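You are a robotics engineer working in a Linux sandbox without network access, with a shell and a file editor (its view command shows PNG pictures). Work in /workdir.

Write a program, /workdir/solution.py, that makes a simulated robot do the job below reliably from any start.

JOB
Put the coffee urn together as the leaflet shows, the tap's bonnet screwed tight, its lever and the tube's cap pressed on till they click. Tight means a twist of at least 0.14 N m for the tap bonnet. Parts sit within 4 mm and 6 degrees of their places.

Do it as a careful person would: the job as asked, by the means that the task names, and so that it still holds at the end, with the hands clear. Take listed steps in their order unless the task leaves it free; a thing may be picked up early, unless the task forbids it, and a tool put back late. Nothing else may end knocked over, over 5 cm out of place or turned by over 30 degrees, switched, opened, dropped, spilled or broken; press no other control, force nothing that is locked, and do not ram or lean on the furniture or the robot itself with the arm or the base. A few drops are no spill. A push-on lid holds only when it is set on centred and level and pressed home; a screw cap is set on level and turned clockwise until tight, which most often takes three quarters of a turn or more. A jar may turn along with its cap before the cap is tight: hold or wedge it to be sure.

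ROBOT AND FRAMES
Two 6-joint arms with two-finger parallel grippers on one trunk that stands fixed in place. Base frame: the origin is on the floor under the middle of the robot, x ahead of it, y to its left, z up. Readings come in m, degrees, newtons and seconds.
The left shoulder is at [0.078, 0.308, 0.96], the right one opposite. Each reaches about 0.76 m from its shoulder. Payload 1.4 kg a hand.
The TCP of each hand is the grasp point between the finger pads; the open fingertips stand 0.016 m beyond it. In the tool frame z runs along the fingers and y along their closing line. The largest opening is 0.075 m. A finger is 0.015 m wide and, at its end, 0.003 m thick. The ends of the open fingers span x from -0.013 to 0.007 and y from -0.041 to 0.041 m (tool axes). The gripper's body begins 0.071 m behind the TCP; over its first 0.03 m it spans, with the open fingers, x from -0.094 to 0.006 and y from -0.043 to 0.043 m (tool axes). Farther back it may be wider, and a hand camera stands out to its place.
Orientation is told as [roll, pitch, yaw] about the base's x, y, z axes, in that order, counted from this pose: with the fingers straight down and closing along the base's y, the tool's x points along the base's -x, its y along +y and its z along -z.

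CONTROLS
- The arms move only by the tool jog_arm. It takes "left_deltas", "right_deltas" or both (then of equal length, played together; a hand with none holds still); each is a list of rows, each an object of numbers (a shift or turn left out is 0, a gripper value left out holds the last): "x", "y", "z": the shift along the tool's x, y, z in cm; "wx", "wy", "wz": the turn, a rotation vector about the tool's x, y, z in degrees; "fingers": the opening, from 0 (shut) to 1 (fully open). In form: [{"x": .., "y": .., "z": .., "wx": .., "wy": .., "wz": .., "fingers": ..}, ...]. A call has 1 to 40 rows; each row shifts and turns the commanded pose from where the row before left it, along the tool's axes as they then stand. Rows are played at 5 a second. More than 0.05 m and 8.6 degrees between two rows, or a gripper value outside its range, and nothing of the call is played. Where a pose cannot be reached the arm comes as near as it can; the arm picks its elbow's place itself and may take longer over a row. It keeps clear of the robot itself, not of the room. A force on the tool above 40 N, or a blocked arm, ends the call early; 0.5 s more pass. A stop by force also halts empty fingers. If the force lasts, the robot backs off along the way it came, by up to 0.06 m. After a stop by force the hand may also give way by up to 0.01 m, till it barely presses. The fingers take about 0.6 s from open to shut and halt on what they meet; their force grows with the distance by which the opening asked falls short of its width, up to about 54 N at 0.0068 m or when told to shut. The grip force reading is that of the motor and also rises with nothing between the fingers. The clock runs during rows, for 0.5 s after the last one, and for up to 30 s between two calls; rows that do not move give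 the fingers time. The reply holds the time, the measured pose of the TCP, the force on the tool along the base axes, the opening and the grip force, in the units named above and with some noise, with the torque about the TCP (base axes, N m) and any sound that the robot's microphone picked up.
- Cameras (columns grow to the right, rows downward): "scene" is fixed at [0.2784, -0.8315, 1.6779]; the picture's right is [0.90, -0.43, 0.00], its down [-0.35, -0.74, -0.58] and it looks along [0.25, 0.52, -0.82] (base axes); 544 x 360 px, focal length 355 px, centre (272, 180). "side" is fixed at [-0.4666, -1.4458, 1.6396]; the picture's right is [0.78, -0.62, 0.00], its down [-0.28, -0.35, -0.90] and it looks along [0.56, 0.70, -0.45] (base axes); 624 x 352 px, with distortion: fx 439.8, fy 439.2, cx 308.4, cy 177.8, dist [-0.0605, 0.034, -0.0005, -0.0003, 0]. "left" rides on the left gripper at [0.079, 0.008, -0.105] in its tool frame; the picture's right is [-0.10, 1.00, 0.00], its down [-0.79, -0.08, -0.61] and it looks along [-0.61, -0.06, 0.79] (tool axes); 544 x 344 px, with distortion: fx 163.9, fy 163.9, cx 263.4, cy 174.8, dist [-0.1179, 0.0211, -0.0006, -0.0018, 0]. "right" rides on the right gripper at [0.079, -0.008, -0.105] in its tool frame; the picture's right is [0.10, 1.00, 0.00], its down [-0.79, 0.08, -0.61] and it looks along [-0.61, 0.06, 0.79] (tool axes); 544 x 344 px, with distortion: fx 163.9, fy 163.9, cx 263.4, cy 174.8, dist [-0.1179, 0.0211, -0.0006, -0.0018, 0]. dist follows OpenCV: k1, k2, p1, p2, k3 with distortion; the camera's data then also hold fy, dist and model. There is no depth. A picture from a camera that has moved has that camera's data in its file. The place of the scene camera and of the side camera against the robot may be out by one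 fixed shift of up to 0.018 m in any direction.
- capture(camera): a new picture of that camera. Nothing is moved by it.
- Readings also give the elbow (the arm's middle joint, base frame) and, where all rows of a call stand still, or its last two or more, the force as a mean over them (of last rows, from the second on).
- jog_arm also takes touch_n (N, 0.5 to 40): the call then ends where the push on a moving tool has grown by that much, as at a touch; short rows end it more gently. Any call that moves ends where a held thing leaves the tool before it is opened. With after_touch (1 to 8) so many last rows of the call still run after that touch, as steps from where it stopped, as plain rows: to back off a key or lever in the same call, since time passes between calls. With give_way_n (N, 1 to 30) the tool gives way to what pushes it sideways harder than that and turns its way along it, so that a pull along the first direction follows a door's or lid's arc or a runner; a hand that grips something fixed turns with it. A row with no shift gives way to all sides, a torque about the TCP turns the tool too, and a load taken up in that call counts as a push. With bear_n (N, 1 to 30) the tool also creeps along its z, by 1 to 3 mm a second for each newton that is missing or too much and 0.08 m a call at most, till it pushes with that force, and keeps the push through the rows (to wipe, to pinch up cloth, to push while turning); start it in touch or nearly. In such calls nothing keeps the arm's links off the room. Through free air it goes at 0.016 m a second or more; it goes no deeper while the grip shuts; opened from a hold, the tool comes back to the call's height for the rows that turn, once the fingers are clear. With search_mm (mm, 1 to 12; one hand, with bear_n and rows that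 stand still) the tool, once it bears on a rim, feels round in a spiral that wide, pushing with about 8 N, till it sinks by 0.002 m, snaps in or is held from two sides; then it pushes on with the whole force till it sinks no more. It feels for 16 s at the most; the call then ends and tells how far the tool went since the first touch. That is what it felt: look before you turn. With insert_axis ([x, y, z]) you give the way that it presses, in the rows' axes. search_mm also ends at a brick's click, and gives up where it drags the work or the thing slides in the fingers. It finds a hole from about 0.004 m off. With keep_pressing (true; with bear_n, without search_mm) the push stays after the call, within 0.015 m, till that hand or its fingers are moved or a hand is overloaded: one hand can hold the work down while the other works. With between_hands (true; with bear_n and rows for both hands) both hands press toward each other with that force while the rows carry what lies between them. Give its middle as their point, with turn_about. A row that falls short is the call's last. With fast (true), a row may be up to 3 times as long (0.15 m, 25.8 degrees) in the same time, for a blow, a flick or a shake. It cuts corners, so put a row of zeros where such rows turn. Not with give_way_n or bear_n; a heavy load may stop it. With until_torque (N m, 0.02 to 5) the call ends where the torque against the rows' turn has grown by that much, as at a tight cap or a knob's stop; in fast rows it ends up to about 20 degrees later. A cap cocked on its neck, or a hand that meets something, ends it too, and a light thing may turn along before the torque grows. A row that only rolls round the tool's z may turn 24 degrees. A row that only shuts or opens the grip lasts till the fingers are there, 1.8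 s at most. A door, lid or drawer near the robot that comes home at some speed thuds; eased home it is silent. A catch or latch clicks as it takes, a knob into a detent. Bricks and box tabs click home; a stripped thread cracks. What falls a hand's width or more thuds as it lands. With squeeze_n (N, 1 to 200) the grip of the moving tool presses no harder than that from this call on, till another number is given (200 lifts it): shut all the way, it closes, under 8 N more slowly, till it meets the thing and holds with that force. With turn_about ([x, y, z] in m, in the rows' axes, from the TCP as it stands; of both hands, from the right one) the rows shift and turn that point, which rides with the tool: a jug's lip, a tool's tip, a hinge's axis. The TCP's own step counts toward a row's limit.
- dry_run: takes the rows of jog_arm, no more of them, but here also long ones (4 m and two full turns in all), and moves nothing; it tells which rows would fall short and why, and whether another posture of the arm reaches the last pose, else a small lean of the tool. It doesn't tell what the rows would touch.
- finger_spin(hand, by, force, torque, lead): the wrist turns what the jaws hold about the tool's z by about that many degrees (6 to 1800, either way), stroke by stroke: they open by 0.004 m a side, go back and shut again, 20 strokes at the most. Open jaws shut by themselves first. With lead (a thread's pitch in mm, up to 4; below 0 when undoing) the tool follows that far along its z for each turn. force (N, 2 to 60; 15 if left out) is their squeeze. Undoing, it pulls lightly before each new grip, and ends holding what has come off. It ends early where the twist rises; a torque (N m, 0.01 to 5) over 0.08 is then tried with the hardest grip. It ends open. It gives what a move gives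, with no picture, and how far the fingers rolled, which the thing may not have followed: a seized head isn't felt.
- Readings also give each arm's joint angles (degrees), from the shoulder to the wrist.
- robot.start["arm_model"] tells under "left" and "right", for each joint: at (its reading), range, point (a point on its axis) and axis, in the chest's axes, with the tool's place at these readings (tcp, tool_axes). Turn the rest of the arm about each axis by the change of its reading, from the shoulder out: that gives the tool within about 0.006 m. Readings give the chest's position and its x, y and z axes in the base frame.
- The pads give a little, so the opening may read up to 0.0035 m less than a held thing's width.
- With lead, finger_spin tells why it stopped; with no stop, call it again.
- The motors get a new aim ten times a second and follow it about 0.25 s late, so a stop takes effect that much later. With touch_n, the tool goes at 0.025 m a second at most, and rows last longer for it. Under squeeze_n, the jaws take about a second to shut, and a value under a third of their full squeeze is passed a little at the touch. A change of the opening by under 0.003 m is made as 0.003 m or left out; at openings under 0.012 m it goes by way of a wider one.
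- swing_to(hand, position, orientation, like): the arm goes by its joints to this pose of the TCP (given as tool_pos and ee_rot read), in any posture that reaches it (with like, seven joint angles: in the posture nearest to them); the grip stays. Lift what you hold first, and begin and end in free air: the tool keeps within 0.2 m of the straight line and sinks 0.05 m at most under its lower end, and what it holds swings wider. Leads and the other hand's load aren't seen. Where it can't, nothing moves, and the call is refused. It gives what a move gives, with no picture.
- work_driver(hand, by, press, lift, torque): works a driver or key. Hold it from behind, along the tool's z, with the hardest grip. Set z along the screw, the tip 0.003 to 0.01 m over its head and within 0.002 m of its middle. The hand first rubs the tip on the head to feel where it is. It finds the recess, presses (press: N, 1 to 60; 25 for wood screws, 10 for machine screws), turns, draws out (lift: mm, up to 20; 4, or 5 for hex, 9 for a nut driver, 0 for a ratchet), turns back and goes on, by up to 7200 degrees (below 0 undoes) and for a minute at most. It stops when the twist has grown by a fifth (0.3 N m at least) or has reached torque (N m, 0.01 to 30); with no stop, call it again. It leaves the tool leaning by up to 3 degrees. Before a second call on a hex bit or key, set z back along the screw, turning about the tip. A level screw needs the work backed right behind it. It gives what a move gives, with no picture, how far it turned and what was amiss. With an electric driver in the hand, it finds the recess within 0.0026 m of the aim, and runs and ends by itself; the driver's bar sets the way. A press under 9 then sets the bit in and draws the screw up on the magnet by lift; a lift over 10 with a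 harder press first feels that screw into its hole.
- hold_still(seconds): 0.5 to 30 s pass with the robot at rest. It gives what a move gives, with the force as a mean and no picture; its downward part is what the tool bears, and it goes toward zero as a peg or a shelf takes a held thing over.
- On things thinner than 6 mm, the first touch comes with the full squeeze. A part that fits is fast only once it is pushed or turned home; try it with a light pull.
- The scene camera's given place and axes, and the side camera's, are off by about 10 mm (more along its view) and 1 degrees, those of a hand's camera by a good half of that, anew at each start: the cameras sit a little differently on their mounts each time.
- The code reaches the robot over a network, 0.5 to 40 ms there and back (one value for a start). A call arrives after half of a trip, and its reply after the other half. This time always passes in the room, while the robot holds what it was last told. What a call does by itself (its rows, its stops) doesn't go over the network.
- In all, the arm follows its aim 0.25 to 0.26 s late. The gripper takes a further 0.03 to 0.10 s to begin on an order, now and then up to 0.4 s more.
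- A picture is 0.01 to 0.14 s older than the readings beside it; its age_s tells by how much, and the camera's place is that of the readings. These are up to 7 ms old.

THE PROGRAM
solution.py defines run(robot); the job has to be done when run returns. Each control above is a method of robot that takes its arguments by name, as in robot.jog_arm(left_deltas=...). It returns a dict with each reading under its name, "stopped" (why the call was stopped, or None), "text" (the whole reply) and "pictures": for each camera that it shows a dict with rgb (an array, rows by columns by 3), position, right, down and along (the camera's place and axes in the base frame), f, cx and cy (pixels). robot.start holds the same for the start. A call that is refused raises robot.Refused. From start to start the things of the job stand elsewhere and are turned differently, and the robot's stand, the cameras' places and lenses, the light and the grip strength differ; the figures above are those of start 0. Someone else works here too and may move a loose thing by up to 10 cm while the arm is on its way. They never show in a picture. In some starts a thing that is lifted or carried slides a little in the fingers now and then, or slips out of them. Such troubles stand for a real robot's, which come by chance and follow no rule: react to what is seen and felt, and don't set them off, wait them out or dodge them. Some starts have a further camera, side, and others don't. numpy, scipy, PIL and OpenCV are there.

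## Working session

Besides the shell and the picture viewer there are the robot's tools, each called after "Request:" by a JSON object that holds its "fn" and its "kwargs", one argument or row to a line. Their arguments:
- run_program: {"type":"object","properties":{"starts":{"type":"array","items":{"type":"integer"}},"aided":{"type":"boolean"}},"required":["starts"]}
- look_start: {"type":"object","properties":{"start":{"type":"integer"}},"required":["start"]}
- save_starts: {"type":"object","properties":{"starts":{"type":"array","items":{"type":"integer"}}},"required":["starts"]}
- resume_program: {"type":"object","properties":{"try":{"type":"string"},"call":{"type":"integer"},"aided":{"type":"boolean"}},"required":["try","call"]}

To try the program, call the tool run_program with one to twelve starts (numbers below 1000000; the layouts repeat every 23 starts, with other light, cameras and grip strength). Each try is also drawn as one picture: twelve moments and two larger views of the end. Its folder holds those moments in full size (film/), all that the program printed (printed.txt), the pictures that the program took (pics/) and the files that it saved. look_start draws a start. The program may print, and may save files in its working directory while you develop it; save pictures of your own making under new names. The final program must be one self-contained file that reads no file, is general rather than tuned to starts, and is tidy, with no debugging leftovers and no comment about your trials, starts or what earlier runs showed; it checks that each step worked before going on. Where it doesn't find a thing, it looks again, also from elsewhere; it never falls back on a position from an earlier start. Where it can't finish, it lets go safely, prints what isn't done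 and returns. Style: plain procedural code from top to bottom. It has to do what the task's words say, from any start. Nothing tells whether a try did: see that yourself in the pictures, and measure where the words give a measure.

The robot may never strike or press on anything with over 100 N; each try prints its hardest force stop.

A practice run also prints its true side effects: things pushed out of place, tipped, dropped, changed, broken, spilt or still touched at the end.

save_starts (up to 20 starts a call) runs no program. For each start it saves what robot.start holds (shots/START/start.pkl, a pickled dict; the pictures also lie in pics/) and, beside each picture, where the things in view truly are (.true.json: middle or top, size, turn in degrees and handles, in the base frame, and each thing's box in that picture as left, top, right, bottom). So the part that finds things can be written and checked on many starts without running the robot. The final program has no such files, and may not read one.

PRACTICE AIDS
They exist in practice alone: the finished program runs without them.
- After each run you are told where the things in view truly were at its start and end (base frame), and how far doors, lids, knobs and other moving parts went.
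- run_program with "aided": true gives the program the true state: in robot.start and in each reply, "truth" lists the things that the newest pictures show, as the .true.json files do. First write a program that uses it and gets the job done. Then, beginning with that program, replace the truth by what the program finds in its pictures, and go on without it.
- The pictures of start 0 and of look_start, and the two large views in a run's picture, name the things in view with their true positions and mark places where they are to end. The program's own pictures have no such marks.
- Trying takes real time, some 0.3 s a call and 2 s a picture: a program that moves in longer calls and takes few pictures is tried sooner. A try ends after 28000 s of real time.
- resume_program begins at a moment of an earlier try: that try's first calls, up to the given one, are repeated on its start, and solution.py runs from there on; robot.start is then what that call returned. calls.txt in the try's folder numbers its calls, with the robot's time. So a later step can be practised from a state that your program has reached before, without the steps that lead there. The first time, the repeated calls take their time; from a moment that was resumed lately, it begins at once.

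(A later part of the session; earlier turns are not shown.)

```bash
cd /workdir && cat src/d_vision2.py src/e_motion.py
```

```text
# ---------------------------------------------------------------- finding and following the things

def recall(picture):
    """Let the filter's arms stand as they did when the picture was taken."""
    for hand in SIDE:
        set_angles(hand, picture["angles"][hand])


def trial(picture, name, solids=None, looser=1.0):
    """Fit a thing where the filter expects it."""
    expected, matrix = relative(picture["camera"], name)
    return fit(picture, name, expected, looser ** 2 * matrix @ NOW["doubt"] @ matrix.T, solids)


def accept(picture, name, found):
    weight = np.linalg.solve(found["weight"] @ doubt(0.2, 0.2, 0.1, 0.1) + np.eye(6), found["weight"])
    correct(picture["camera"], name, found["pose"], weight, found["ahead"])


def observe(picture, name, solids=None):
    """Correct the filter by a thing in a picture. True if it was seen, False if it should show but doesn't, else None."""
    found = trial(picture, name, solids)
    if found is None:
        return None
    if found["share"] < 0.55 or found["surprise"] > 25:
        return False
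    accept(picture, name, found)
    return True


def unexplained(picture, name):
    """The picture with the arms and all other known things blanked out."""
    clear, back = picture["clear"].copy(), inverse(pose_of(picture["camera"]))
    solids = [(pose_of(other), solid) for other in SHAPES if other in POSE and other != name for solid in SHAPES[other]]
    solids += [(np.eye(4), solid) for hand in SIDE if ON[picture["camera"]] != hand for solid in arm_solids(hand, angles(hand))]
    for pose, solid in solids:
        blank(picture, clear, carry(back @ pose, skin(solid)), 1)
    return dict(picture, clear=clear)


def likeness(picture, solids, poses, step):
    """For each pose in the room: the share of the edges that agree with the picture, and the share that is in view."""
    seen, result = (inverse(pose_of(picture["camera"])) @ poses).astype(np.float32), np.zeros((2, len(poses)))
    samples = edge_samples(solids, 0.006)
    middle = carry(seen, samples["place"].mean(0)[None])[:, 0]
    chosen = np.flatnonzero(colours(np.ones_like(picture["clear"]), project(picture, middle)) > 0)
    for count, share in ((14, 1.0), (70, 0.08)):
        few = {key: value[np.linspace(0, len(value) - 1, count).astype(int)] for key, value in samples.items()}
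        chosen = chosen[np.argsort(-result[0, chosen])[:int(share * len(chosen)) + 300]]
        result[0] = 0
        for part in np.array_split(chosen, len(chosen) // 2000 + 1) if len(chosen) else ():
            reach = np.clip(0.7 * step * picture["f"] / length(middle[part]), 1.6, 5)[:, None, None]
            scores, shows, faces = edge_scores(picture, few, seen[part], reach)
            result[:, part] = np.array([(scores * shows).sum(1), shows.sum(1)]) / (faces.sum(1) + 1)
    return result


def seek(name, pictures, solids, step, yaws=(0.0,), blur=0.012, height=TABLE):
    """The few poses in reach at which the solids, standing upright, agree best with the pictures."""
    grid = np.stack(np.meshgrid(np.arange(-0.1, 1.0, step), np.arange(-1.05, 1.05, step), yaws, indexing="ij"), -1)
    near = np.min([length(grid[..., :2] - shoulder(hand)[:2]) for hand in SIDE], 0)
    free = (near > 0.15) & (near < (0.95 if name == LEAFLET else 0.85))
    poses = standing(*grid[free].T, height)
    agree, view, sharp = np.zeros((3,) + free.shape)
    for picture in pictures:
        recall(picture)
        maps = np.zeros((2,) + free.shape)
        maps[:, free] = likeness(unexplained(picture, name), solids, poses, step)
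        size = 2 * int(round(blur / step)) + 1
        agree, view, sharp = agree + maximum_filter(maps[0], (size, size, 1)), view + maps[1], sharp + maps[0]
    merit = ((0.8 * agree + 0.2 * sharp) / (view + 1.5))[free]
    best, least = [], max(0.2, 0.7 * merit.max())
    while merit.max() > least and len(best) < 4:
        best.append(poses[merit.argmax()])
        merit[length(poses[:, :2, 3] - best[-1][:2, 3]) < 0.04] = 0
    return best


# ---------------------------------------------------------------- keeping clear

def solids_of(poses, more=()):
    """The solids of these things, as the inverses of their poses and their sizes."""
    solids = [(pose @ s["at"], s["size"]) for name, pose in poses.items() for s in SHAPES[name]]
    solids += [(s["at"], s["size"]) for s in more]
    return inverse(np.array([s[0] for s in solids])), np.array([s[1] for s in solids])


def distances(solids, points, most=0.1):
    """From each point to the nearest solid; negative inside."""
    back, size = solids
    flat = points.reshape(-1, 3)
    low, high = flat.min(0), flat.max(0)
    centres = -np.einsum("sji,sj->si", back[:, :3, :3], back[:, :3, 3])
    near = length(centres - np.clip(centres, low, high)) < length(size[:, :3]) + most
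    back, size = back[near].astype(np.float32), size[near].astype(np.float32)[..., None]
    x, y, z = (np.abs(back[:, k, :3] @ flat.T.astype(np.float32) + back[:, k, 3:]) for k in range(3))
    r = np.sqrt(x * x + y * y)
    side = np.maximum(np.maximum(x - size[:, 0], y - size[:, 1]), np.maximum(r - size[:, 3], size[:, 4] - r))
    z -= size[:, 2]
    gap = np.sqrt(np.maximum(side, 0) ** 2 + np.maximum(z, 0) ** 2) + np.minimum(np.maximum(side, z), 0)
    return gap.min(0, initial=most).reshape(points.shape[:-1])


def skin(solid):
    """Points all over a solid."""
    hx, hy, hz, radius, _ = solid["size"]
    around = np.linspace(0, 2 * np.pi, max(6, int(min(radius, 0.1) * 360)), endpoint=False)
    ring = [(radius * np.cos(a), radius * np.sin(a)) for a in around] if radius < 1 else [(i * hx, j * hy) for i in (-1, 1) for j in (-1, 1)]
    levels = np.linspace(-hz, hz, int(hz / 0.012) + 2) if hz > 0.003 else [-hz]
    return carry(solid["at"], np.array([(x, y, z) for x, y in ring for z in levels]))


SKINS = {name: np.concatenate([skin(solid) for solid in SHAPES[name]]) for name in SHAPES}


def placed_things():
    return {name: pose_of(name) for name in SHAPES if name in POSE and name not in HELD.values()}


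def arm_balls(hand, q, tool_balls):
    """Centres and radii of the balls of an arm, from the forearm on, at joint angles q."""
    frames = links(hand, q)[1:3] + (true_tool(hand, q),)
    groups = ARM_BALLS[1:] + [tool_balls]
    return np.concatenate([carry(f, g[:, :3]) for f, g in zip(frames, groups)], -2), np.concatenate([g[:, 3] for g in groups])


def tool_balls(hand, width=None, load=True):
    balls = hand_balls(opening(hand) if width is None else width)
    if load and hand in HELD:
        balls = np.r_[balls, np.pad(carry(POSE[HELD[hand]], SKINS[HELD[hand]]), ((0, 0), (0, 1)))]
    return balls


def arm_solids(hand, q):
    """An arm as a few solids, for the other arm to keep clear of."""
    upper, fore, wrist, tool = links(hand, q)
    return [tube(50, -50, 310, at=upper), tube(45, 0, 285, at=fore @ shift(z=0.06) @ turn("y", 90)), block(65, 38, -38, 80, at=wrist @ shift(0.03)),
            block(52, 60, -170, -45, at=tool @ shift(-0.044)), block(20, 50, -45, 16, at=tool @ shift(-0.012)), block(50, 25, -135, -85, at=tool @ shift(0.055))]


def room(changes=(), arm=None):
    """All that has to be kept clear of: the things (some perhaps elsewhere, or None for away), the table, the trunk and an arm."""
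    poses = {name: pose for name, pose in dict(placed_things(), **dict(changes)).items() if pose is not None}
    return solids_of(poses, SURROUNDINGS + (arm_solids(arm, angles(arm)) if arm else []))


def clearance(hand, q, solids, balls):
    """How far the arm stays from the solids and from its own upper arm, for each set of joint angles."""
    q = np.atleast_2d(q)
    result = np.full(len(q), -1.0)
    ahead = (turn("z", SIDE[hand] * q[:, 0]) @ shift(*-shoulder(hand)) @ links(hand, q)[2])[:, 0, 3]
    usable = np.flatnonzero((slack(q) > 0) & (ahead > 0.08))
    for part in np.array_split(usable, len(usable) // 40 + 1) if len(usable) else ():
        centres, radii = arm_balls(hand, q[part], balls)
        result[part] = (distances(solids, centres) - radii).min(1)
        own = carry(inverse(links(hand, q[part])[0]), centres[:, 9:])
        own[..., 2] -= np.clip(own[..., 2], -0.05, UPPER_ARM)
        result[part] = np.minimum(result[part], (length(own) - radii[9:]).min(1) - 0.06)
    return result


def between(a, b, step=1.5):
    return np.linspace(a, b, int(np.abs(b - a).max() / step) + 2)


def route(hand, start, goal, solids, balls, margin):
    """Waypoints in joint space from start to goal that keep the margin, or None (two trees grown toward each other)."""
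    at_ends = clearance(hand, np.array([start, goal]), solids, balls)

    def free_share(a, b):
        line = between(a, b)
        need = np.minimum(margin, np.min([gap - 0.002 + 0.0006 * np.abs(line - end).max(1) for gap, end in zip(at_ends, (start, goal))], 0))
        for k in range(0, len(line), 20):
            bad = np.flatnonzero(clearance(hand, line[k:k + 20], solids, balls) < need[k:k + 20])
            if len(bad):
                return max(0, k + bad[0] - 2) / (len(line) - 1)
        return 1.0

    def grow(tree, toward):
        nearest = int(np.argmin([length(node - toward) for node, _ in tree]))
        share = free_share(tree[nearest][0], toward)
        if share > 0:
            tree.append((tree[nearest][0] + share * (toward - tree[nearest][0]), nearest))
        return share

    def branch(tree):
        nodes, k = [], len(tree) - 1
        while k is not None:
            nodes.append(tree[k][0])
            k = tree[k][1]
        return nodes

    trees = [[(start, None)], [(goal, None)]]
    if grow(trees[0], goal) == 1:
        return [goal]
    for attempt in range(600):
        mine, theirs = trees[attempt % 2], trees[1 - attempt % 2]
        near = start + RANDOM.uniform() * (goal - start) if attempt % 4 < 2 else mine[RANDOM.integers(len(mine))][0]
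        sample = np.clip(near + RANDOM.normal([0, -8, -4, 0, 0, 0], [12, 16, 16, 16, 10, 14]) * (1 + attempt / 200), LOW + 3, HIGH - 3)
        if grow(mine, sample) > 0 and grow(theirs, mine[-1][0]) == 1:
            break
    else:
        return None
    path = branch(trees[0])[::-1] + branch(trees[1])[1:]
    for _ in range(25):
        i, j = np.sort(RANDOM.uniform(0, len(path) - 1, 2))
        a, b = (path[int(k)] + k % 1 * (path[int(k) + 1] - path[int(k)]) for k in (i, j))
        if int(i) < int(j) and free_share(a, b) == 1:
            path = path[:int(i) + 1] + [a, b] + path[int(j) + 1:]
    kept = [start]
    for node, after in zip(path[1:], path[2:]):
        if free_share(kept[-1], after) < 1:
            kept.append(node)
    return kept[1:] + [goal]


# ---------------------------------------------------------------- moving

def rows_along(poses):
    steps = []
    for a, b in zip(poses, poses[1:]):
        way = apart(a, b)
        count = int(max(length(way[:3]) / 0.048, np.degrees(length(way[3:])) / 8.4)) + 1
        steps += [apart(a @ nudge(way * k / count), a @ nudge(way * (k + 1) / count)) for k in range(count)]
    return [dict(zip(("x", "y", "z", "wx", "wy", "wz"), map(float, np.r_[100 * s[:3], np.degrees(s[3:])]))) for s in steps]


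def jog(hand, rows, **options):
    """Play the rows; the reply of the last call."""
    for k in range(0, len(rows), 40):
        reply = call("jog_arm", **{f"{hand}_deltas": rows[k:k + 40]}, **options)
        if reply["stopped"]:
            break
    return reply


def follow(hand, waypoints, pace=1.0):
    """Go through waypoints in joint space, starting and ending gently."""
    q = np.concatenate([between(a, b, 0.25) for a, b in zip([angles(hand)] + waypoints, waypoints)])
    tools = links(hand, q)[3]
    moved = np.diff(tools, axis=0)
    cost = np.maximum(length(moved[:, :3, 3]) / 0.04, np.linalg.norm(moved[:, :3, :3], axis=(1, 2)) / 0.185) / pace
    cost = np.r_[0, np.cumsum(cost)]
    marks = np.r_[0, np.linspace(0.4, cost[-1] - 0.4, int(cost[-1]) + 2), cost[-1]] if cost[-1] > 1 else np.array([0, 0.5, 1]) * cost[-1]
    q = np.stack([np.interp(marks, cost, column) for column in q.T], 1)
    return jog(hand, rows_along(links(hand, q)[3]) + [{}])


def travel(hand, goal, margin=0.02):
    """Take the arm round everything to these joint angles."""
    solids, balls = room(arm=OTHER[hand]), tool_balls(hand)
    if slack(goal) <= 0:
        raise Trouble(f"the {hand} arm does not reach")
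    for _ in range(3):
        if np.abs(angles(hand) - goal).max() < 1.5:
            return
        path = route(hand, angles(hand), goal, solids, balls, margin) or route(hand, angles(hand), goal, solids, balls, margin / 2)
        if path is None:
            raise Trouble(f"the {hand} arm finds no free way")
        reply = follow(hand, path, 0.7 if hand in HELD else 1.0)
        if reply["stopped"]:
            raise Trouble(f"the {hand} arm was stopped: {reply['stopped']}")


def slide(hand, goal, step=0.02, degrees=5, rest=1, **options):
    """Take the true tool straight to a pose."""
    start, way = tool_pose(hand), apart(tool_pose(hand), goal)
    count = int(max(length(way[:3]) / step, np.degrees(length(way[3:])) / degrees)) + 1
    poses = [as_read(hand, start @ nudge(way * k / count)) for k in range(1, count + 1)]
    return jog(hand, rows_along([read_tool(hand)] + poses) + [{}] * rest, **options)


def glide(hand, goal, step=0.02):
    """Slide through what should be free air."""
    reply = slide(hand, goal, step)
    if reply["stopped"]:
        raise Trouble(f"the {hand} hand was stopped: {reply['stopped']}")


def lower(hand, goal):
    """Take the tool gently down to a pose, or as far as it goes."""
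    left = np.inf
    for _ in range(4):
        slide(hand, goal, 0.004, touch_n=6)
        before, left = left, (tool_pose(hand) - goal)[2, 3]
        if left < 0.0015 or before - left < 0.001:
            break


def bearing_down(hand, q, force):
    """The pose to order so that the soft arm, standing at q, presses straight down with this force."""
    tips = links(hand, q + 0.01 * np.eye(7, 6))[3] @ [0, 0, 0.01, 1]
    rise = (tips[:6, 2] - tips[6, 2]) / np.radians(0.01)
    return links(hand, np.clip(q - np.degrees(force * rise / STIFFNESS), LOW, HIGH))[3]


def tow(hand, tools):
    """Take the tool through these poses against a steady load. Make up for how far it trails, and ease off at the end."""
    ordered = read_tool(hand)
    for part in np.array_split(tools, 3) + [tools[-1:]]:
        poses = [read_tool(hand)] + [as_read(hand, tool) for tool in part]
        ordered = ordered @ inverse(poses[0]) @ poses[-1]
        if jog(hand, rows_along(poses) + [{}])["stopped"]:
            return
    jog(hand, rows_along([ordered, read_tool(hand)]) + [{}])


def set_fingers(hand, width, **options):
    return jog(hand, [{"fingers": float(np.clip(width / OPEN, 0, 1))}], **options)
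```

```bash
cd /workdir && cat src/f_survey.py src/g_handle.py
```

```text
# ---------------------------------------------------------------- looking round

def station(hand, outward):
    """Joint angles high above all things, from which the hand's camera looks down over the table."""
    tool = shift(*shoulder(hand)) @ turn("z", SIDE[hand] * outward) @ shift(0.29, 0, 0.15) @ pointing(0, 24)
    return joints_for(hand, tool)


def look_round(outward_angles):
    """Pictures from both hands, each at these stations."""
    pictures = []
    for hand in SIDE:
        set_fingers(hand, 0.014)
        travel(hand, station(hand, outward_angles[-1]))
    for hand in SIDE:
        for outward in outward_angles:
            travel(hand, station(hand, outward))
            pictures.append(photograph(hand))
    return pictures


def placed(solids, pose):
    return [dict(solid, at=pose @ solid["at"]) for solid in solids]


def nearest_first(pictures, name):
    def distance(picture):
        recall(picture)
        return length(relative(picture["camera"], name)[0][:3, 3])
    return sorted(pictures, key=distance)


def choose(name, candidates, covariance, pictures, solids):
    """Believe the candidate pose that fits best in the pictures nearest to it, if it fits well."""
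    merits = []
    for pose in candidates:
        believe(name, pose, covariance)
        shares = []
        for picture in nearest_first(pictures, name):
            recall(picture)
            found = trial(picture, name, solids) if len(shares) < 4 else None
            shares += [found["share"]] if found else []
        merits.append((sum(shares) + 0.3) / (len(shares) + 0.6))
    POSE.pop(name, None)
    if max(merits, default=0) > 0.68:
        believe(name, candidates[int(np.argmax(merits))], covariance)
    return name in POSE


def confirm(name, pictures, solids=None):
    for picture in nearest_first(pictures, name):
        recall(picture)
        observe(picture, name, solids)


def urn_yaw(pictures):
    """By how much the urn has to be turned for its tap and handles to agree best with the pictures."""
    yaws, merit = np.arange(0.0, 360, 3), np.zeros(120)
    samples = edge_samples(SHAPES[URN][len(URN_BODY):], 0.007)
    for picture in pictures:
        recall(picture)
        poses = relative(picture["camera"], URN)[0] @ turn("z", yaws)
        scores, shows, _ = edge_scores(picture, samples, poses, 2)
        for k in np.flatnonzero(shows.any(1)):
            merit[k] += ((scores[k] - 0.15) * shows[k] * unhidden(picture, URN, samples, poses[k])).sum()
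    return yaws[merit.argmax()]


def loaded_board():
    return SHAPES[BOARD] + [solid for name, pose in ON_BOARD.items() if ON.get(name, BOARD) == BOARD for solid in placed(SHAPES[name], pose)]


# How a thing is sought: the grid's step, how far two pictures may differ about its place (m), and the turns to try.
SEARCH = {URN: (0.012, 0.036, [0.0]), SPREADER: (0.008, 0.016, [0.0]), LID: (0.008, 0.016, [0.0]), BASKET: (0.006, 0.012, [0.0]),
          LEAFLET: (0.025, 0.0, np.arange(-150.0, 20, 7)), BOARD: (0.014, 0.014, np.arange(0.0, 360, 10)), STEM: (0.006, 0.006, [0.0]),
          CAP: (0.005, 0.005, [0.0]), BONNET: (0.005, 0.005, [0.0])}


def find(name, pictures):
    step, blur, yaws = SEARCH[name]
    solids = {URN: URN_BODY, BOARD: loaded_board()}.get(name, SHAPES[name])
    candidates = seek(name, pictures, URN_BODY[2:] if name == URN else solids, step, yaws, blur)
    if choose(name, candidates, doubt(1000 * (blur + step / 2), 0.3, 0.1, 6 if len(yaws) > 1 else 0), pictures, solids):
        confirm(name, pictures, solids)
        if name == URN:
            believe(URN, POSE[URN] @ turn("z", urn_yaw(pictures)), doubt(5, 0.3, 0.1, 4))
            confirm(URN, pictures)
        if name == BOARD:
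            for part in [part for part in ON_BOARD if part not in ON]:
                believe(part, ON_BOARD[part], doubt(0.7, 0.3, 0.5, 2 * (part == LEVER)), BOARD)
    take_readings(NOW["reading"])


def find_all(names, pictures=()):
    """Find these things, the large ones first: they also show how the cameras truly look. Look again from elsewhere if need be."""
    pictures = list(pictures)
    for stations in ([-40, 0, 45], [-20, 20, 70], [-50, -10, 35]):
        pictures += look_round(stations) + [photograph("scene")]
        for name in names:
            if name not in POSE:
                find(name, pictures)
        if all(name in POSE for name in names):
            return


def survey():
    pictures = [prepare(hand, NOW["robot"].start["pictures"][hand]) for hand in SIDE]
    for picture, hand in zip(pictures, SIDE):
        observe(picture, hand)
        mask_the_hand(picture)
    find_all(list(SEARCH), pictures)
    note_the_table()


def note_the_table():
    """The table is known to be there between the things that stand on it."""
    points = np.concatenate([carry(pose, SKINS[name]) for name, pose in placed_things().items()])
    NOW["table"] = ConvexHull(points[points[:, 2] < TABLE + 0.03, :2]).equations


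def on_table(points):
    """How far within the table's known part the points lie."""
    return -(points[..., :2] @ NOW["table"][:, :2].T + NOW["table"][:, 2]).max(-1)


def slipping(name, down, across, degrees):
    """The covariance of a thing that may slide (mm) and swivel between the pads."""
    gravity = np.r_[pose_of(ON[name])[2, :3] * [1, 0, 1], 0, 0, 0] * down / 1000
    to_thing = adjoint(inverse(POSE[name]) @ shift(z=GRIPS[name][2] / 1000))
    return to_thing @ (np.diag([across / 1000, 0, across / 1000, 0, np.radians(degrees), 0]) ** 2 + np.outer(gravity, gravity)) @ to_thing.T


def observe_held(picture, name):
    """As observe; the thing is taken to have slid in the fingers where that fits the picture much better."""
    solids = IN_HAND.get(name)
    add_doubt(name, doubt(0.1, 0.1, 0.1, 0) + slipping(name, 0.2, 0.1, 0.4))
    firm, kept = trial(picture, name, solids), NOW["doubt"].copy()
    add_doubt(name, slipping(name, 3, 1, 5))
    slid = trial(picture, name, solids)
    if not (firm and slid and slid["share"] > max(0.6, firm["share"] + 0.12 - 0.015 * firm["surprise"])):
        NOW["doubt"] = kept
    return observe(picture, name, solids)


def look(hand, *first):
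    """Take a picture with the hand's camera and correct the filter by all that it shows, these things first."""
    picture = photograph(hand)
    names = list(first) + [name for name in SHAPES if name in POSE and name not in first + (LEAFLET,) and ON[name] != URN]
    near = [name for name in names if length(relative(hand, name)[0][:3, 3]) < 0.2]
    return {name: observe_held(picture, name) if ON[name] in SIDE else observe(picture, name, UP_CLOSE.get(name) if name in near else None)
            for name in names}


def take_stock():
    """Look over the table, and seek anew what is not where it was."""
    seen = []
    for hand in SIDE:
        travel(hand, station(hand, 0))
        seen.append(look(hand))
    doubted = [name for name in SEARCH if ON.get(name) is None and name != LEAFLET and not any(s.get(name) for s in seen)
               and any(s.get(name, False) is False for s in seen)]
    if doubted:
        pictures = look_round([-40, 45]) + [photograph("scene")]
        for name in doubted:
            before = POSE.get(name)
            find(name, pictures)
            if name not in POSE and before is not None:
                believe(name, before, doubt(4, 0.3, 0.1, 2 * (name in (URN, BOARD))))


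# ---------------------------------------------------------------- taking hold

# Where the pads hold a thing: height on its axis, its width there, how far beyond the TCP (mm); and the squeeze (N).
GRIPS = {PLUNGER: (48, 9.2, 9, 25), SPRING: (11.5, 15.6, 11, 15), BONNET: (11.5, 42.5, 11, 20), LEVER: (11, 19.4, 11, 50), GLASS: (169, 12, 10, 12),
         CAP: (16, 29.2, 8, 50), STEM: (181, 9.8, 7, 50), BASKET: (62, 18, 7, 50), SPREADER: (13.5, 31.5, 12, 40), LID: (41, 35, 9, 50)}
PITCHES, HEADINGS = np.arange(0.0, 81, 5), np.arange(0.0, 360, 10)


def grip(name, heading, pitch):
    """The tool's pose in the axes of a thing that it holds."""
    height, _, beyond, _ = GRIPS[name]
    return shift(z=height / 1000) @ pointing(heading, pitch) @ shift(0.002, 0, -beyond / 1000)


def all_holds(name):
    """By pitch and heading."""
    return grip(name, HEADINGS[None, :], PITCHES[:, None])


def gape(name):
    """The opening with which the fingers go round a thing."""
    return GRIPS[name][1] / 1000 + 0.016


def backed(tool, distance):
    """The tool drawn back, half along the fingers and half upward."""
    result = tool.copy()
    result[..., :3, 3] += distance * unit(UP - tool[..., :3, 2])
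    return result


def ease(hand, tools, solids, width):
    """How comfortably the arm passes through each row of tool poses: up to 2, and below 0 where it cannot."""
    q = aim(hand, tools)
    joints = slack(q).min(-1)
    merit, able = np.full(joints.shape, -1.0), joints > 3
    if able.any():
        balls = hand_balls(width)
        far = length(balls[:, :3]) > 0.045 + width / 4
        body, tips = (clearance(hand, q[able].reshape(-1, 6), solids, b).reshape(-1, q.shape[-2]).min(1) for b in (balls[far], balls[~far]))
        twist = (np.abs(q[able][:, 0, 4] - 90) + np.abs(q[able][:, 0, 5])) / 1000
        merit[able] = np.where((body > 0.004) & (tips > 0.001), np.minimum(joints[able] / 25, 1) + np.minimum(body / 0.025, 1) - twist, -1)
    return merit


def ease_of_taking(hand, name, pose, holds):
    """For a thing that stands at this pose."""
    tools = pose @ holds
    return ease(hand, np.stack([tools, shift(z=0.035) @ tools, backed(tools, 0.045)], -3), room({name: pose}), gape(name))


def clear_for(hand):
    """The other arm goes out of the way."""
    travel(OTHER[hand], station(OTHER[hand], 45))


def approach(hand, name, hold, width):
    """Go, looking twice on the way, till the open fingers stand round a thing."""
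    def goal():
        return pose_of(name) @ hold

    clear_for(hand)
    set_fingers(hand, width)
    views = aim(hand, np.array([backed(goal(), far) @ turn("y", -more) for far in (0.13, 0.1, 0.07) for more in (0, 15)] + [backed(goal(), 0.045)]))
    travel(hand, views[np.argmax(np.minimum(clearance(hand, views, room(), tool_balls(hand)), 0.02))])
    expect(hand, name)
    travel(hand, aim(hand, backed(goal(), 0.04)), 0.01)
    expect(hand, name)
    glide(hand, backed(goal(), 0.008))
    glide(hand, goal())


def expect(hand, name):
    if not look(hand, name)[name]:
        raise Missing(name)


def seat_in_fingers(hand, name):
    """The pads have centred the thing and set it square to their closing line."""
    hand_over(name, hand)
    HELD[hand], height = name, GRIPS[name][0] / 1000
    closing = POSE[name][1, :3]
    lean = unit(np.cross(UP, closing))
    centred = POSE[name] @ shift(z=height) @ nudge(np.r_[0, 0, 0, -closing[2] * lean]) @ shift(z=-height)
    centred[1, 3] = 0
    fixed = np.array([np.r_[closing, 0, 0, 0] / 0.0002, np.r_[0, 0, 0, lean] / 0.005])
    add_doubt(name, doubt(0.5, 0.5, 1, 0) + 400 * np.linalg.pinv(fixed.T @ fixed))
    correct(hand, name, centred, fixed.T @ fixed)


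def holding(hand):
    return abs(1000 * opening(hand) - GRIPS[HELD[hand]][1] + 1) < 4


def check_hold(hand):
    if not holding(hand):
        raise Missing(HELD[hand])


def take(hand, name, hold):
    approach(hand, name, hold, gape(name))
    set_fingers(hand, 0, squeeze_n=GRIPS[name][3])
    seat_in_fingers(hand, name)
    check_hold(hand)
    glide(hand, shift(z=0.035) @ tool_pose(hand), 0.012)
    check_hold(hand)
    look(hand, name)


def let_go(hand, carrier):
    name = HELD.pop(hand)
    hand_over(name, carrier)
    set_fingers(hand, gape(name))
    glide(hand, backed(tool_pose(hand), 0.045))


def upright(pose):
    return standing(pose[0, 3], pose[1, 3], bearing(pose[:, 0]))


def set_down(hand, spot):
    """Stand the held thing on the table."""
    name = HELD[hand]
    spins = spot @ turn("z", HEADINGS)
    spot = spins[np.argmax([ease_of_taking(hand, name, pose, inverse(POSE[name])[None])[0] for pose in spins])]
    travel(hand, aim(hand, shift(z=0.035) @ spot @ inverse(POSE[name])))
    check_hold(hand)
    look(hand, name)
    glide(hand, shift(z=0.008) @ spot @ inverse(POSE[name]))
    lower(hand, shift(z=-0.002) @ spot @ inverse(POSE[name]))
    let_go(hand, None)
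    believe(name, upright(POSE[name]), doubt(4, 0.3, 0.1, 0))
    expect(hand, name)


def free_spots(name, hands, keep_off=()):
    """Places on the table for a thing, the best first: far from all others and from the balls to keep off, and handy for these hands."""
    radius = length(SKINS[name][:, :2]).max()
    spots = standing(*np.mgrid[0:1:0.02, -1:1:0.02].reshape(2, -1))
    reach = np.array([length(spots[:, :2, 3] - shoulder(hand)[:2]) for hand in hands])
    usable = (on_table(spots[:, :3, 3]) > radius - 0.01) & (reach.min(0) > 0.27) & (reach.max(0) < 0.62)
    spots, reach = spots[usable], reach[:, usable]
    axis = spots[:, None, :3, 3] + UP * np.array([0.01, 0.06, 0.11])[:, None]
    others = solids_of({other: pose for other, pose in placed_things().items() if other != name})
    gap = distances(others, axis).min(1)
    for ball in keep_off:
        gap = np.minimum(gap, length(axis - ball[:3]).min(1) - ball[3])
    gap -= max(radius + 0.012, 0.04)
    order = np.argsort(np.abs(reach - 0.44).max(0) - 4 * np.minimum(gap, 0.05))
    return spots[order[gap[order] > 0]]


def set_aside(name, also_for=(), keep_off=()):
    """Move a thing to a free place, where these hands can take it too. False if there is no way."""
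    for hand in sorted(SIDE, key=lambda hand: length(pose_of(name)[:3, 3] - shoulder(hand))):
        taking = ease_of_taking(hand, name, pose_of(name), all_holds(name))
        for spot in free_spots(name, {hand, *also_for}, keep_off)[:12] if taking.max() > 0 else ():
            merit = np.minimum(taking, ease_of_taking(hand, name, spot, all_holds(name)).max(1, keepdims=True)) + 0.1 * taking
            if merit.max() > 0.5:
                take(hand, name, all_holds(name).reshape(-1, 4, 4)[merit.argmax()])
                set_down(hand, spot)
                return True
    return False


# Where the fingertips press on a flat thing to draw it along: from its axis, and how high (m).
PRESS_AT = {SPREADER: (0.045, 0.004), LID: (0.066, 0.018)}


def draw_near(name):
    """Press on a flat thing that lies out of reach and draw it toward the nearer hand. False if there is no way."""
    pose = pose_of(name)
    hand = min(SIDE, key=lambda hand: length(pose[:3, 3] - shoulder(hand)))
    inward, others = bearing(shoulder(hand) - pose[:3, 3]) - bearing(pose[:, 0]), room({name: None})
    for far, aside in [(far, aside) for far in (0.11, 0.07, 0.04) for aside in (0, -20, 20, -40, 40, -60, 60)]:
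        way = turn("z", inward + aside)
        path = pose @ way @ shift(np.linspace(0, far, 16)) @ inverse(way)
        point = shift(*carry(way, np.array([[PRESS_AT[name][0], 0, PRESS_AT[name][1] + 0.006]]))[0])
        holds = point @ pointing(inward + 180, PITCHES[4:]) @ shift(-0.004, 0, -0.016)
        merit = np.minimum(*[ease_of_taking(hand, name, end, holds) for end in path[[0, -1]]]) - PITCHES[4:] / 200
        if merit.max() > 0 and distances(others, carry(shift(z=0.012) @ path, SKINS[name])).min() > 0.01:
            break
    else:
        return False
    approach(hand, name, holds[merit.argmax()], 0.014)
    lower(hand, shift(z=-0.012) @ tool_pose(hand))
    start, pressing = tool_pose(hand), [read_tool(hand), bearing_down(hand, angles(hand), 12)]
    jog(hand, rows_along(pressing) + [{}])
    tow(hand, path @ inverse(pose) @ start)
    jog(hand, rows_along(pressing[::-1]) + [{}])
    believe(name, upright(tool_pose(hand) @ inverse(start) @ pose_of(name)), doubt(12, 0.3, 0.1, 0))
    glide(hand, backed(tool_pose(hand), 0.07))
    expect(hand, name)
    return True
```

```bash
cd /workdir && cat src/h_put.py src/i_urn.py src/j_main.py
```

```text
# ---------------------------------------------------------------- putting in

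# Where a part ends, in the urn's axes; how far above that it meets its guide, and how far above it is let go or worked home (mm).
SEATS = {PLUNGER: (TAP @ shift(z=0.078), 36, 2), SPRING: (TAP @ shift(z=0.097), 35, 18), BONNET: (TAP @ shift(z=0.1025), 29.5, 5),
         LEVER: (TAP @ shift(z=0.1205), 11.5, 4), GLASS: (GAUGE @ shift(z=0.083), 164, 8), CAP: (GAUGE @ shift(z=0.238), 21, 7),
         STEM: (shift(z=0.05), 15, 2), BASKET: (shift(z=0.162), 80, 5), SPREADER: (shift(z=0.224), 16, 3), LID: (shift(z=0.251), 12, 1)}
THREAD = 0.002


def ease_of_putting(hand, name, holds):
    """For holds given as the tool's pose in the axes of the seat."""
    seat, mouth, free = SEATS[name]
    low, high = (pose_of(URN) @ seat @ shift(z=up / 1000) @ holds for up in (free, mouth + 20))
    return ease(hand, np.stack([low, high, backed(low, 0.045)], -3), room({name: None}), GRIPS[name][1] / 1000 + 0.012)


def ease_by_spin(hand):
    """For the part in the hand, turned on its seat by each of the HEADINGS."""
    name = HELD[hand]
    merit = ease_of_putting(hand, name, turn("z", HEADINGS) @ inverse(POSE[name]))
    return np.where((name != LEVER) | (HEADINGS % 180 == 0), merit, -1)


def best_hold(hand, name):
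    """How well the hand can both take the part and put it in, how well it can do the latter alone, and the hold for it."""
    holds = all_holds(name)
    taking, putting = ease_of_taking(hand, name, pose_of(name), holds), ease_of_putting(hand, name, holds)
    if name == BONNET:
        putting = np.minimum(putting, (putting > 1).sum(1, keepdims=True) / 8)
    putting = np.maximum(putting, np.roll(putting, len(HEADINGS) // 2, 1)) if name == LEVER else putting.max(1, keepdims=True)
    merit = np.minimum(taking, putting) + 0.1 * (taking + putting) - 0.005 * np.abs(PITCHES[:, None] - 30)
    return merit.max(), putting.max(), holds.reshape(-1, 4, 4)[merit.argmax()]


def over_seat(name, spin, up):
    """The tool's pose that holds the part so many mm over its seat."""
    return pose_of(URN) @ SEATS[name][0] @ turn("z", spin) @ shift(z=up / 1000) @ inverse(POSE[name])


def off_seat(name):
    """Where the part is against its seat, in mm."""
    return 1000 * (inverse(SEATS[name][0]) @ relative(URN, name)[0])[:3, 3]


def press_home(hand):
    """Press straight down, harder and harder, till it clicks; then ease off."""
    clicks, start, ordered = NOW["clicks"], angles(hand), read_tool(hand)
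    for force in range(10, 50, 7):
        target = bearing_down(hand, start, force)
        stopped, ordered = jog(hand, rows_along([ordered, target]) + [{}] * 2)["stopped"], target
        if stopped or NOW["clicks"] > clicks or reading(hand, "ft_force")[2] > 27:
            break
    if not stopped:
        jog(hand, rows_along([ordered, read_tool(hand)]) + [{}])
    return NOW["clicks"] > clicks


def orbit(hand, name, degrees, drop=0.0, **options):
    """Swing the hand round the thing's upright axis; gives the degrees that it went, and why it stopped."""
    start, count = tool_pose(hand), int(abs(degrees) / 8) + 1
    axis = shift(*pose_of(name)[:3, 3])
    poses = [as_read(hand, axis @ turn("z", degrees * k / count) @ shift(z=-drop * k / count) @ inverse(axis) @ start) for k in range(1, count + 1)]
    reply = jog(hand, rows_along([read_tool(hand)] + poses) + [{}], **options)
    return wrap(bearing((tool_pose(hand) @ inverse(start))[:, 0]) - degrees / 2) + degrees / 2, reply["stopped"]


def screw_tight(hand, spin):
    """Turn the bonnet clockwise, stroke by stroke, till the twist stops the hand twice running."""
    free = ease_by_spin(hand)
    free = np.roll(free, -int(spin / 10)) > 0.6 * free.max()
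    left, right = 10 * (np.argmin(free[:10].tolist() + [False]) - 1), 10 * np.argmin(free[:-10:-1].tolist() + [False])
    at, total, stops = 0.0, 0.0, 0
    while total < 1800:
        went, stopped = orbit(hand, BONNET, -right - at, THREAD * (right + at) / 360, until_torque=0.2)
        at, total = at + went, total - went
        stops = (stops + 1 if went > -30 else 1) if stopped else 0
        if stops >= 2:
            return True
        set_fingers(hand, gape(BONNET))
        at += orbit(hand, BONNET, left - at)[0]
        glide(hand, over_seat(BONNET, spin + at, max(0, 5.7 - 1000 * THREAD * total / 360)))
        set_fingers(hand, 0, squeeze_n=GRIPS[BONNET][3])
    return False


def put_in(hand):
    name, merit = HELD[hand], ease_by_spin(hand)
    spin, (seat, mouth, free) = HEADINGS[merit.argmax()], SEATS[name]
    if merit.max() < 0:
        raise Trouble(f"the {name} cannot be put in as it is held")
    travel(hand, aim(hand, over_seat(name, spin, mouth + 20)))
    for aside in ((0, 0), (0, 0), (-0.0015, 0), (0.0015, 0), (0, 0.0015), (0, -0.0015)):
        for up in (12, 7, 3):
            check_hold(hand)
            look(hand, name, URN)
            glide(hand, shift(*aside) @ over_seat(name, spin, mouth + up))
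        lower(hand, shift(*aside) @ over_seat(name, spin, free))
        look(hand, name, URN)
        if name in (LEVER, CAP):
            done = off_seat(name)[2] < free + 8 and press_home(hand)
        else:
            done = off_seat(name)[2] < free + 4 and (name != BONNET or screw_tight(hand, spin))
        if done:
            let_go(hand, URN)
            believe(name, seat @ turn("z", spin), doubt(1, 1, 1, 0), URN)
            return
        glide(hand, shift(z=(mouth + 20 - off_seat(name)[2]) / 1000) @ tool_pose(hand), 0.006)
    raise Trouble(f"the {name} does not go in")


# ---------------------------------------------------------------- bringing the urn within reach
#
# Held by its tap or a handle, the urn slides like a trailer: it rolls toward the hand and turns about a point beyond its axis.

# The places to hold it by: where, the width there (m), the hand's headings and its pitches.
URN_GRIPS = [(TAP @ shift(z=0.098), 0.0306, range(135, 226, 15), range(20, 71, 10))] + [
    (shift(0, 0.122 * side, 0.2158) @ turn("x", -side * lean), 0.012, (0, 180), range(-20, 61, 20)) for side in (-1, 1) for lean in (20, 45, 70)]
URN_BULK = np.array([(0, 0, 20, 95), (125, 0, 80, 15), (165, 0, 70, 25), (0, -110, 215, 35), (0, 110, 215, 35)]) / 1000
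WORK_ROOM = np.array([(0, 0, 20, 105), (165, 0, 50, 50), (190, 0, 150, 75), (0, -110, 215, 45), (0, 110, 215, 45)]) / 1000
HAND_BULK = np.array([(-5, 0, -25, 25), (-50, 0, -88, 52), (-44, 0, -150, 40), (75, 0, -110, 30)]) / 1000
# How far from the shoulder a part's seat may lie for easy work, and how far round the urn (degrees).
HANDY = {PLUNGER: (0.55, 85), SPRING: (0.55, 85), BONNET: (0.53, 72), LEVER: (0.55, 85), GLASS: (0.6, 110), CAP: (0.56, 110),
         STEM: (0.58, 180), BASKET: (0.57, 180), SPREADER: (0.56, 180), LID: (0.6, 180)}


def urn_holds():
    """The holds that keep the hand clear of the urn itself, with the pose of the point that it turns about, and the width."""
    own, result = solids_of({name: pose_of(name) for name in POSE if name == URN or ON.get(name) == URN}), []
    for place, width, headings, pitches in URN_GRIPS:
        balls, pivot = hand_balls(width + 0.016), turn("z", bearing(place[:2, 3])) @ shift(-0.08 ** 2 / length(place[:2, 3]))
        holds = place @ pointing(*np.reshape(np.meshgrid(headings, pitches), (2, -1))) @ shift(0.002, 0, -0.004)
        gaps = (distances(own, carry(pose_of(URN) @ holds, balls[:, :3])) - balls[:, 3]).min(1)
        result += [(hold, pivot, width) for hold in holds[gaps > 0.004]]
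    return map(np.array, zip(*result))


def awkwardness(poses, parts, fussy):
    """What it costs, counted in strokes, to fit these parts with the urn at each pose; the first part may be fussy."""
    total = 100 * np.maximum(0.09 - on_table(poses[:, :3, 3]), 0)
    for name in parts:
        seats, costs = (poses @ SEATS[name][0])[:, :2, 3], []
        far, round_ = HANDY[name] - fussy * (name == parts[0]) * np.array([0.025, 18])
        fetch = {hand: length(pose_of(name)[:2, 3] - shoulder(hand)[:2]) for hand in SIDE}
        for hand in SIDE:
            reach = length(seats - shoulder(hand)[:2])
            behind = np.abs(wrap(bearing(seats - poses[:, :2, 3]) - bearing(shoulder(hand) - poses[:, :3, 3]))) - round_
            handed = fetch[hand] > max(0.64, min(fetch.values()))
            costs.append((np.maximum(np.abs(reach - far + 0.13) - 0.13, 0) / 0.025) ** 2 + (np.maximum(behind, 0) / 15) ** 2
                         + handed * (20 if name in ON_BOARD else 2))
        total = total + np.min(costs, 0)
    return total


def plan_strokes(parts, fussy, stuck):
    """The cheapest of many random series of strokes: for each the hand, the hold, its width and the urn's poses; and the things in their way."""
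    holds, pivots, widths = urn_holds()
    things = [name for name in placed_things() if name != URN and ON[name] != URN]
    prices = np.array([2.0 if name in GRIPS and ON[name] is None and name not in stuck else 50.0 for name in things])

    def in_the_way(poses, balls):
        points = carry(poses, balls[:, :3])
        return np.stack([(distances(solids_of({name: pose_of(name)}), points, 0.15) - balls[:, 3]).min(-1) < 0.012 for name in things], -1)

    start, count, steps = pose_of(URN)[None], 30000, 8
    ends, costs, blocked, series = start, np.zeros(1), np.zeros((1, len(things)), bool), [[]]
    best = awkwardness(start, parts, fussy)[0], [], blocked[0]
    for _ in range(3):
        before, k, hands = RANDOM.integers(len(ends), size=count), RANDOM.integers(len(holds), size=count), RANDOM.choice(list(SIDE), count)
        turns = np.linspace(*RANDOM.normal(0, 9, (2, count)), steps, axis=1)
        pulls, yaws = RANDOM.uniform(0, 0.03, (count, 1)), np.cumsum(turns, 1)
        x, y = (np.cumsum(pulls * f(np.radians(yaws - turns / 2)), 1) for f in (np.cos, np.sin))
        paths = (ends[before] @ pivots[k])[:, None] @ standing(*np.pad([x, y, yaws], ((0, 0), (0, 0), (1, 0))), 0) @ inverse(pivots[k])[:, None]
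        tools, able = paths @ holds[k, None], np.zeros((count, steps + 1), bool)
        for hand in SIDE:
            able[hands == hand] = slack(aim(hand, tools[hands == hand])) > 8
            able[hands == hand, 0] &= slack(aim(hand, backed(tools[hands == hand, 0], 0.045))) > 5
        keep = able.all(1)
        if not keep.any():
            break
        before, k, hands, paths, tools = before[keep], k[keep], hands[keep], paths[keep], tools[keep]
        blocked = blocked[before] | in_the_way(paths[:, 1:], URN_BULK).any(1) | in_the_way(tools, HAND_BULK).any(1)
        costs = costs[before] + 1 + length(np.diff(tools[..., :3, 3], axis=1)).sum(1)
        series = [series[b] + [(hand, holds[i], widths[i], path)] for b, hand, i, path in zip(before, hands, k, paths)]
        at_last = blocked | in_the_way(paths[:, -1], WORK_ROOM)
        totals = costs + at_last @ prices + awkwardness(paths[:, -1], parts, fussy)
        if totals.min() < best[0]:
            best = totals.min(), series[totals.argmin()], at_last[totals.argmin()]
        keep = np.argsort(totals + 50 * (costs + blocked @ prices + 1 > best[0]))[:300]
        ends, costs, blocked, series = paths[keep, -1], costs[keep], blocked[keep], [series[i] for i in keep]
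    return best[1], [name for name, hit in zip(things, best[2]) if hit]


def haul(hand, hold, width, path):
    """Slide the urn through these poses."""
    path = inverse(pose_of(URN)) @ path
    approach(hand, URN, hold, width + 0.016)
    set_fingers(hand, 0, squeeze_n=50)
    if abs(opening(hand) - width) < 0.005:
        start, tool = pose_of(URN), tool_pose(hand)
        path = [a @ nudge(share * apart(a, b)) for a, b in zip(path, path[1:]) for share in (1 / 3, 2 / 3, 1)]
        tow(hand, start @ np.array(path) @ inverse(start) @ tool)
        POSE[URN] = upright(tool_pose(hand) @ inverse(tool) @ start)
        add_doubt(URN, doubt(10, 0.3, 0.1, 6))
    set_fingers(hand, width + 0.016)
    look(hand, URN)
    glide(hand, backed(tool_pose(hand), 0.045))
    expect(hand, URN)


def bring_urn_near(parts, fussy=0):
    """Slide and turn the urn till the hands can fit these parts, and first move what is in its way."""
    stuck = []
    for _ in range(12):
        strokes, in_the_way = plan_strokes(parts, fussy, stuck)
        if not strokes:
            return
        if in_the_way:
            balls = [(path, URN_BULK) for _, _, _, path in strokes] + [(path @ hold, HAND_BULK) for _, hold, _, path in strokes]
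            balls += [(strokes[-1][3][-1:], WORK_ROOM)]
            balls = [np.r_[point, ball[3]] for poses, group in balls for points in carry(poses, group[:, :3]) for point, ball in zip(points, group)]
            if in_the_way[0] not in GRIPS or not set_aside(in_the_way[0], keep_off=balls):
                stuck.append(in_the_way[0])
        else:
            haul(*strokes[0])


# ---------------------------------------------------------------- the job

def parts_left():
    return [name for name in SEATS if ON.get(name) != URN]


def fetch(name):
    """Take a part so that it can be put in; gives the hand."""
    for attempt in range(5):
        options = {hand: best_hold(hand, name) for hand in SIDE}
        hand = max(SIDE, key=lambda hand: options[hand][0])
        if options[hand][0] > 0.3:
            take(hand, name, options[hand][2])
            return hand
        hand = max(SIDE, key=lambda hand: options[hand][1])
        if not (options[hand][1] > 0.5 and (set_aside(name, [hand]) or name in PRESS_AT and draw_near(name))):
            bring_urn_near(parts_left(), attempt + 1)
    raise Trouble(f"the {name} cannot be taken so that it goes in")


def free_hands():
    """Stand what a hand still holds on the table, and forget the place of what it has lost."""
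    for hand, name in list(HELD.items()):
        if holding(hand):
            set_down(hand, free_spots(name, [hand])[0])
        else:
            del HELD[hand], POSE[name]
            ON[name] = None
            set_fingers(hand, gape(name))


def recover(trouble):
    free_hands()
    if isinstance(trouble, Missing):
        POSE.pop(trouble.args[0], None)
    find_all([name for name in SEARCH if name not in POSE])


def run(robot):
    begin(robot)
    survey()
    placed_urn = False
    for _ in range(25):
        try:
            if not placed_urn:
                bring_urn_near(parts_left())
                placed_urn = True
            take_stock()
            put_in(fetch(parts_left()[0]))
        except Trouble as trouble:
            print("Trouble:", repr(trouble))
            recover(trouble)
        if not parts_left():
            break
    for hand in SIDE:
        travel(hand, station(hand, 45))
```

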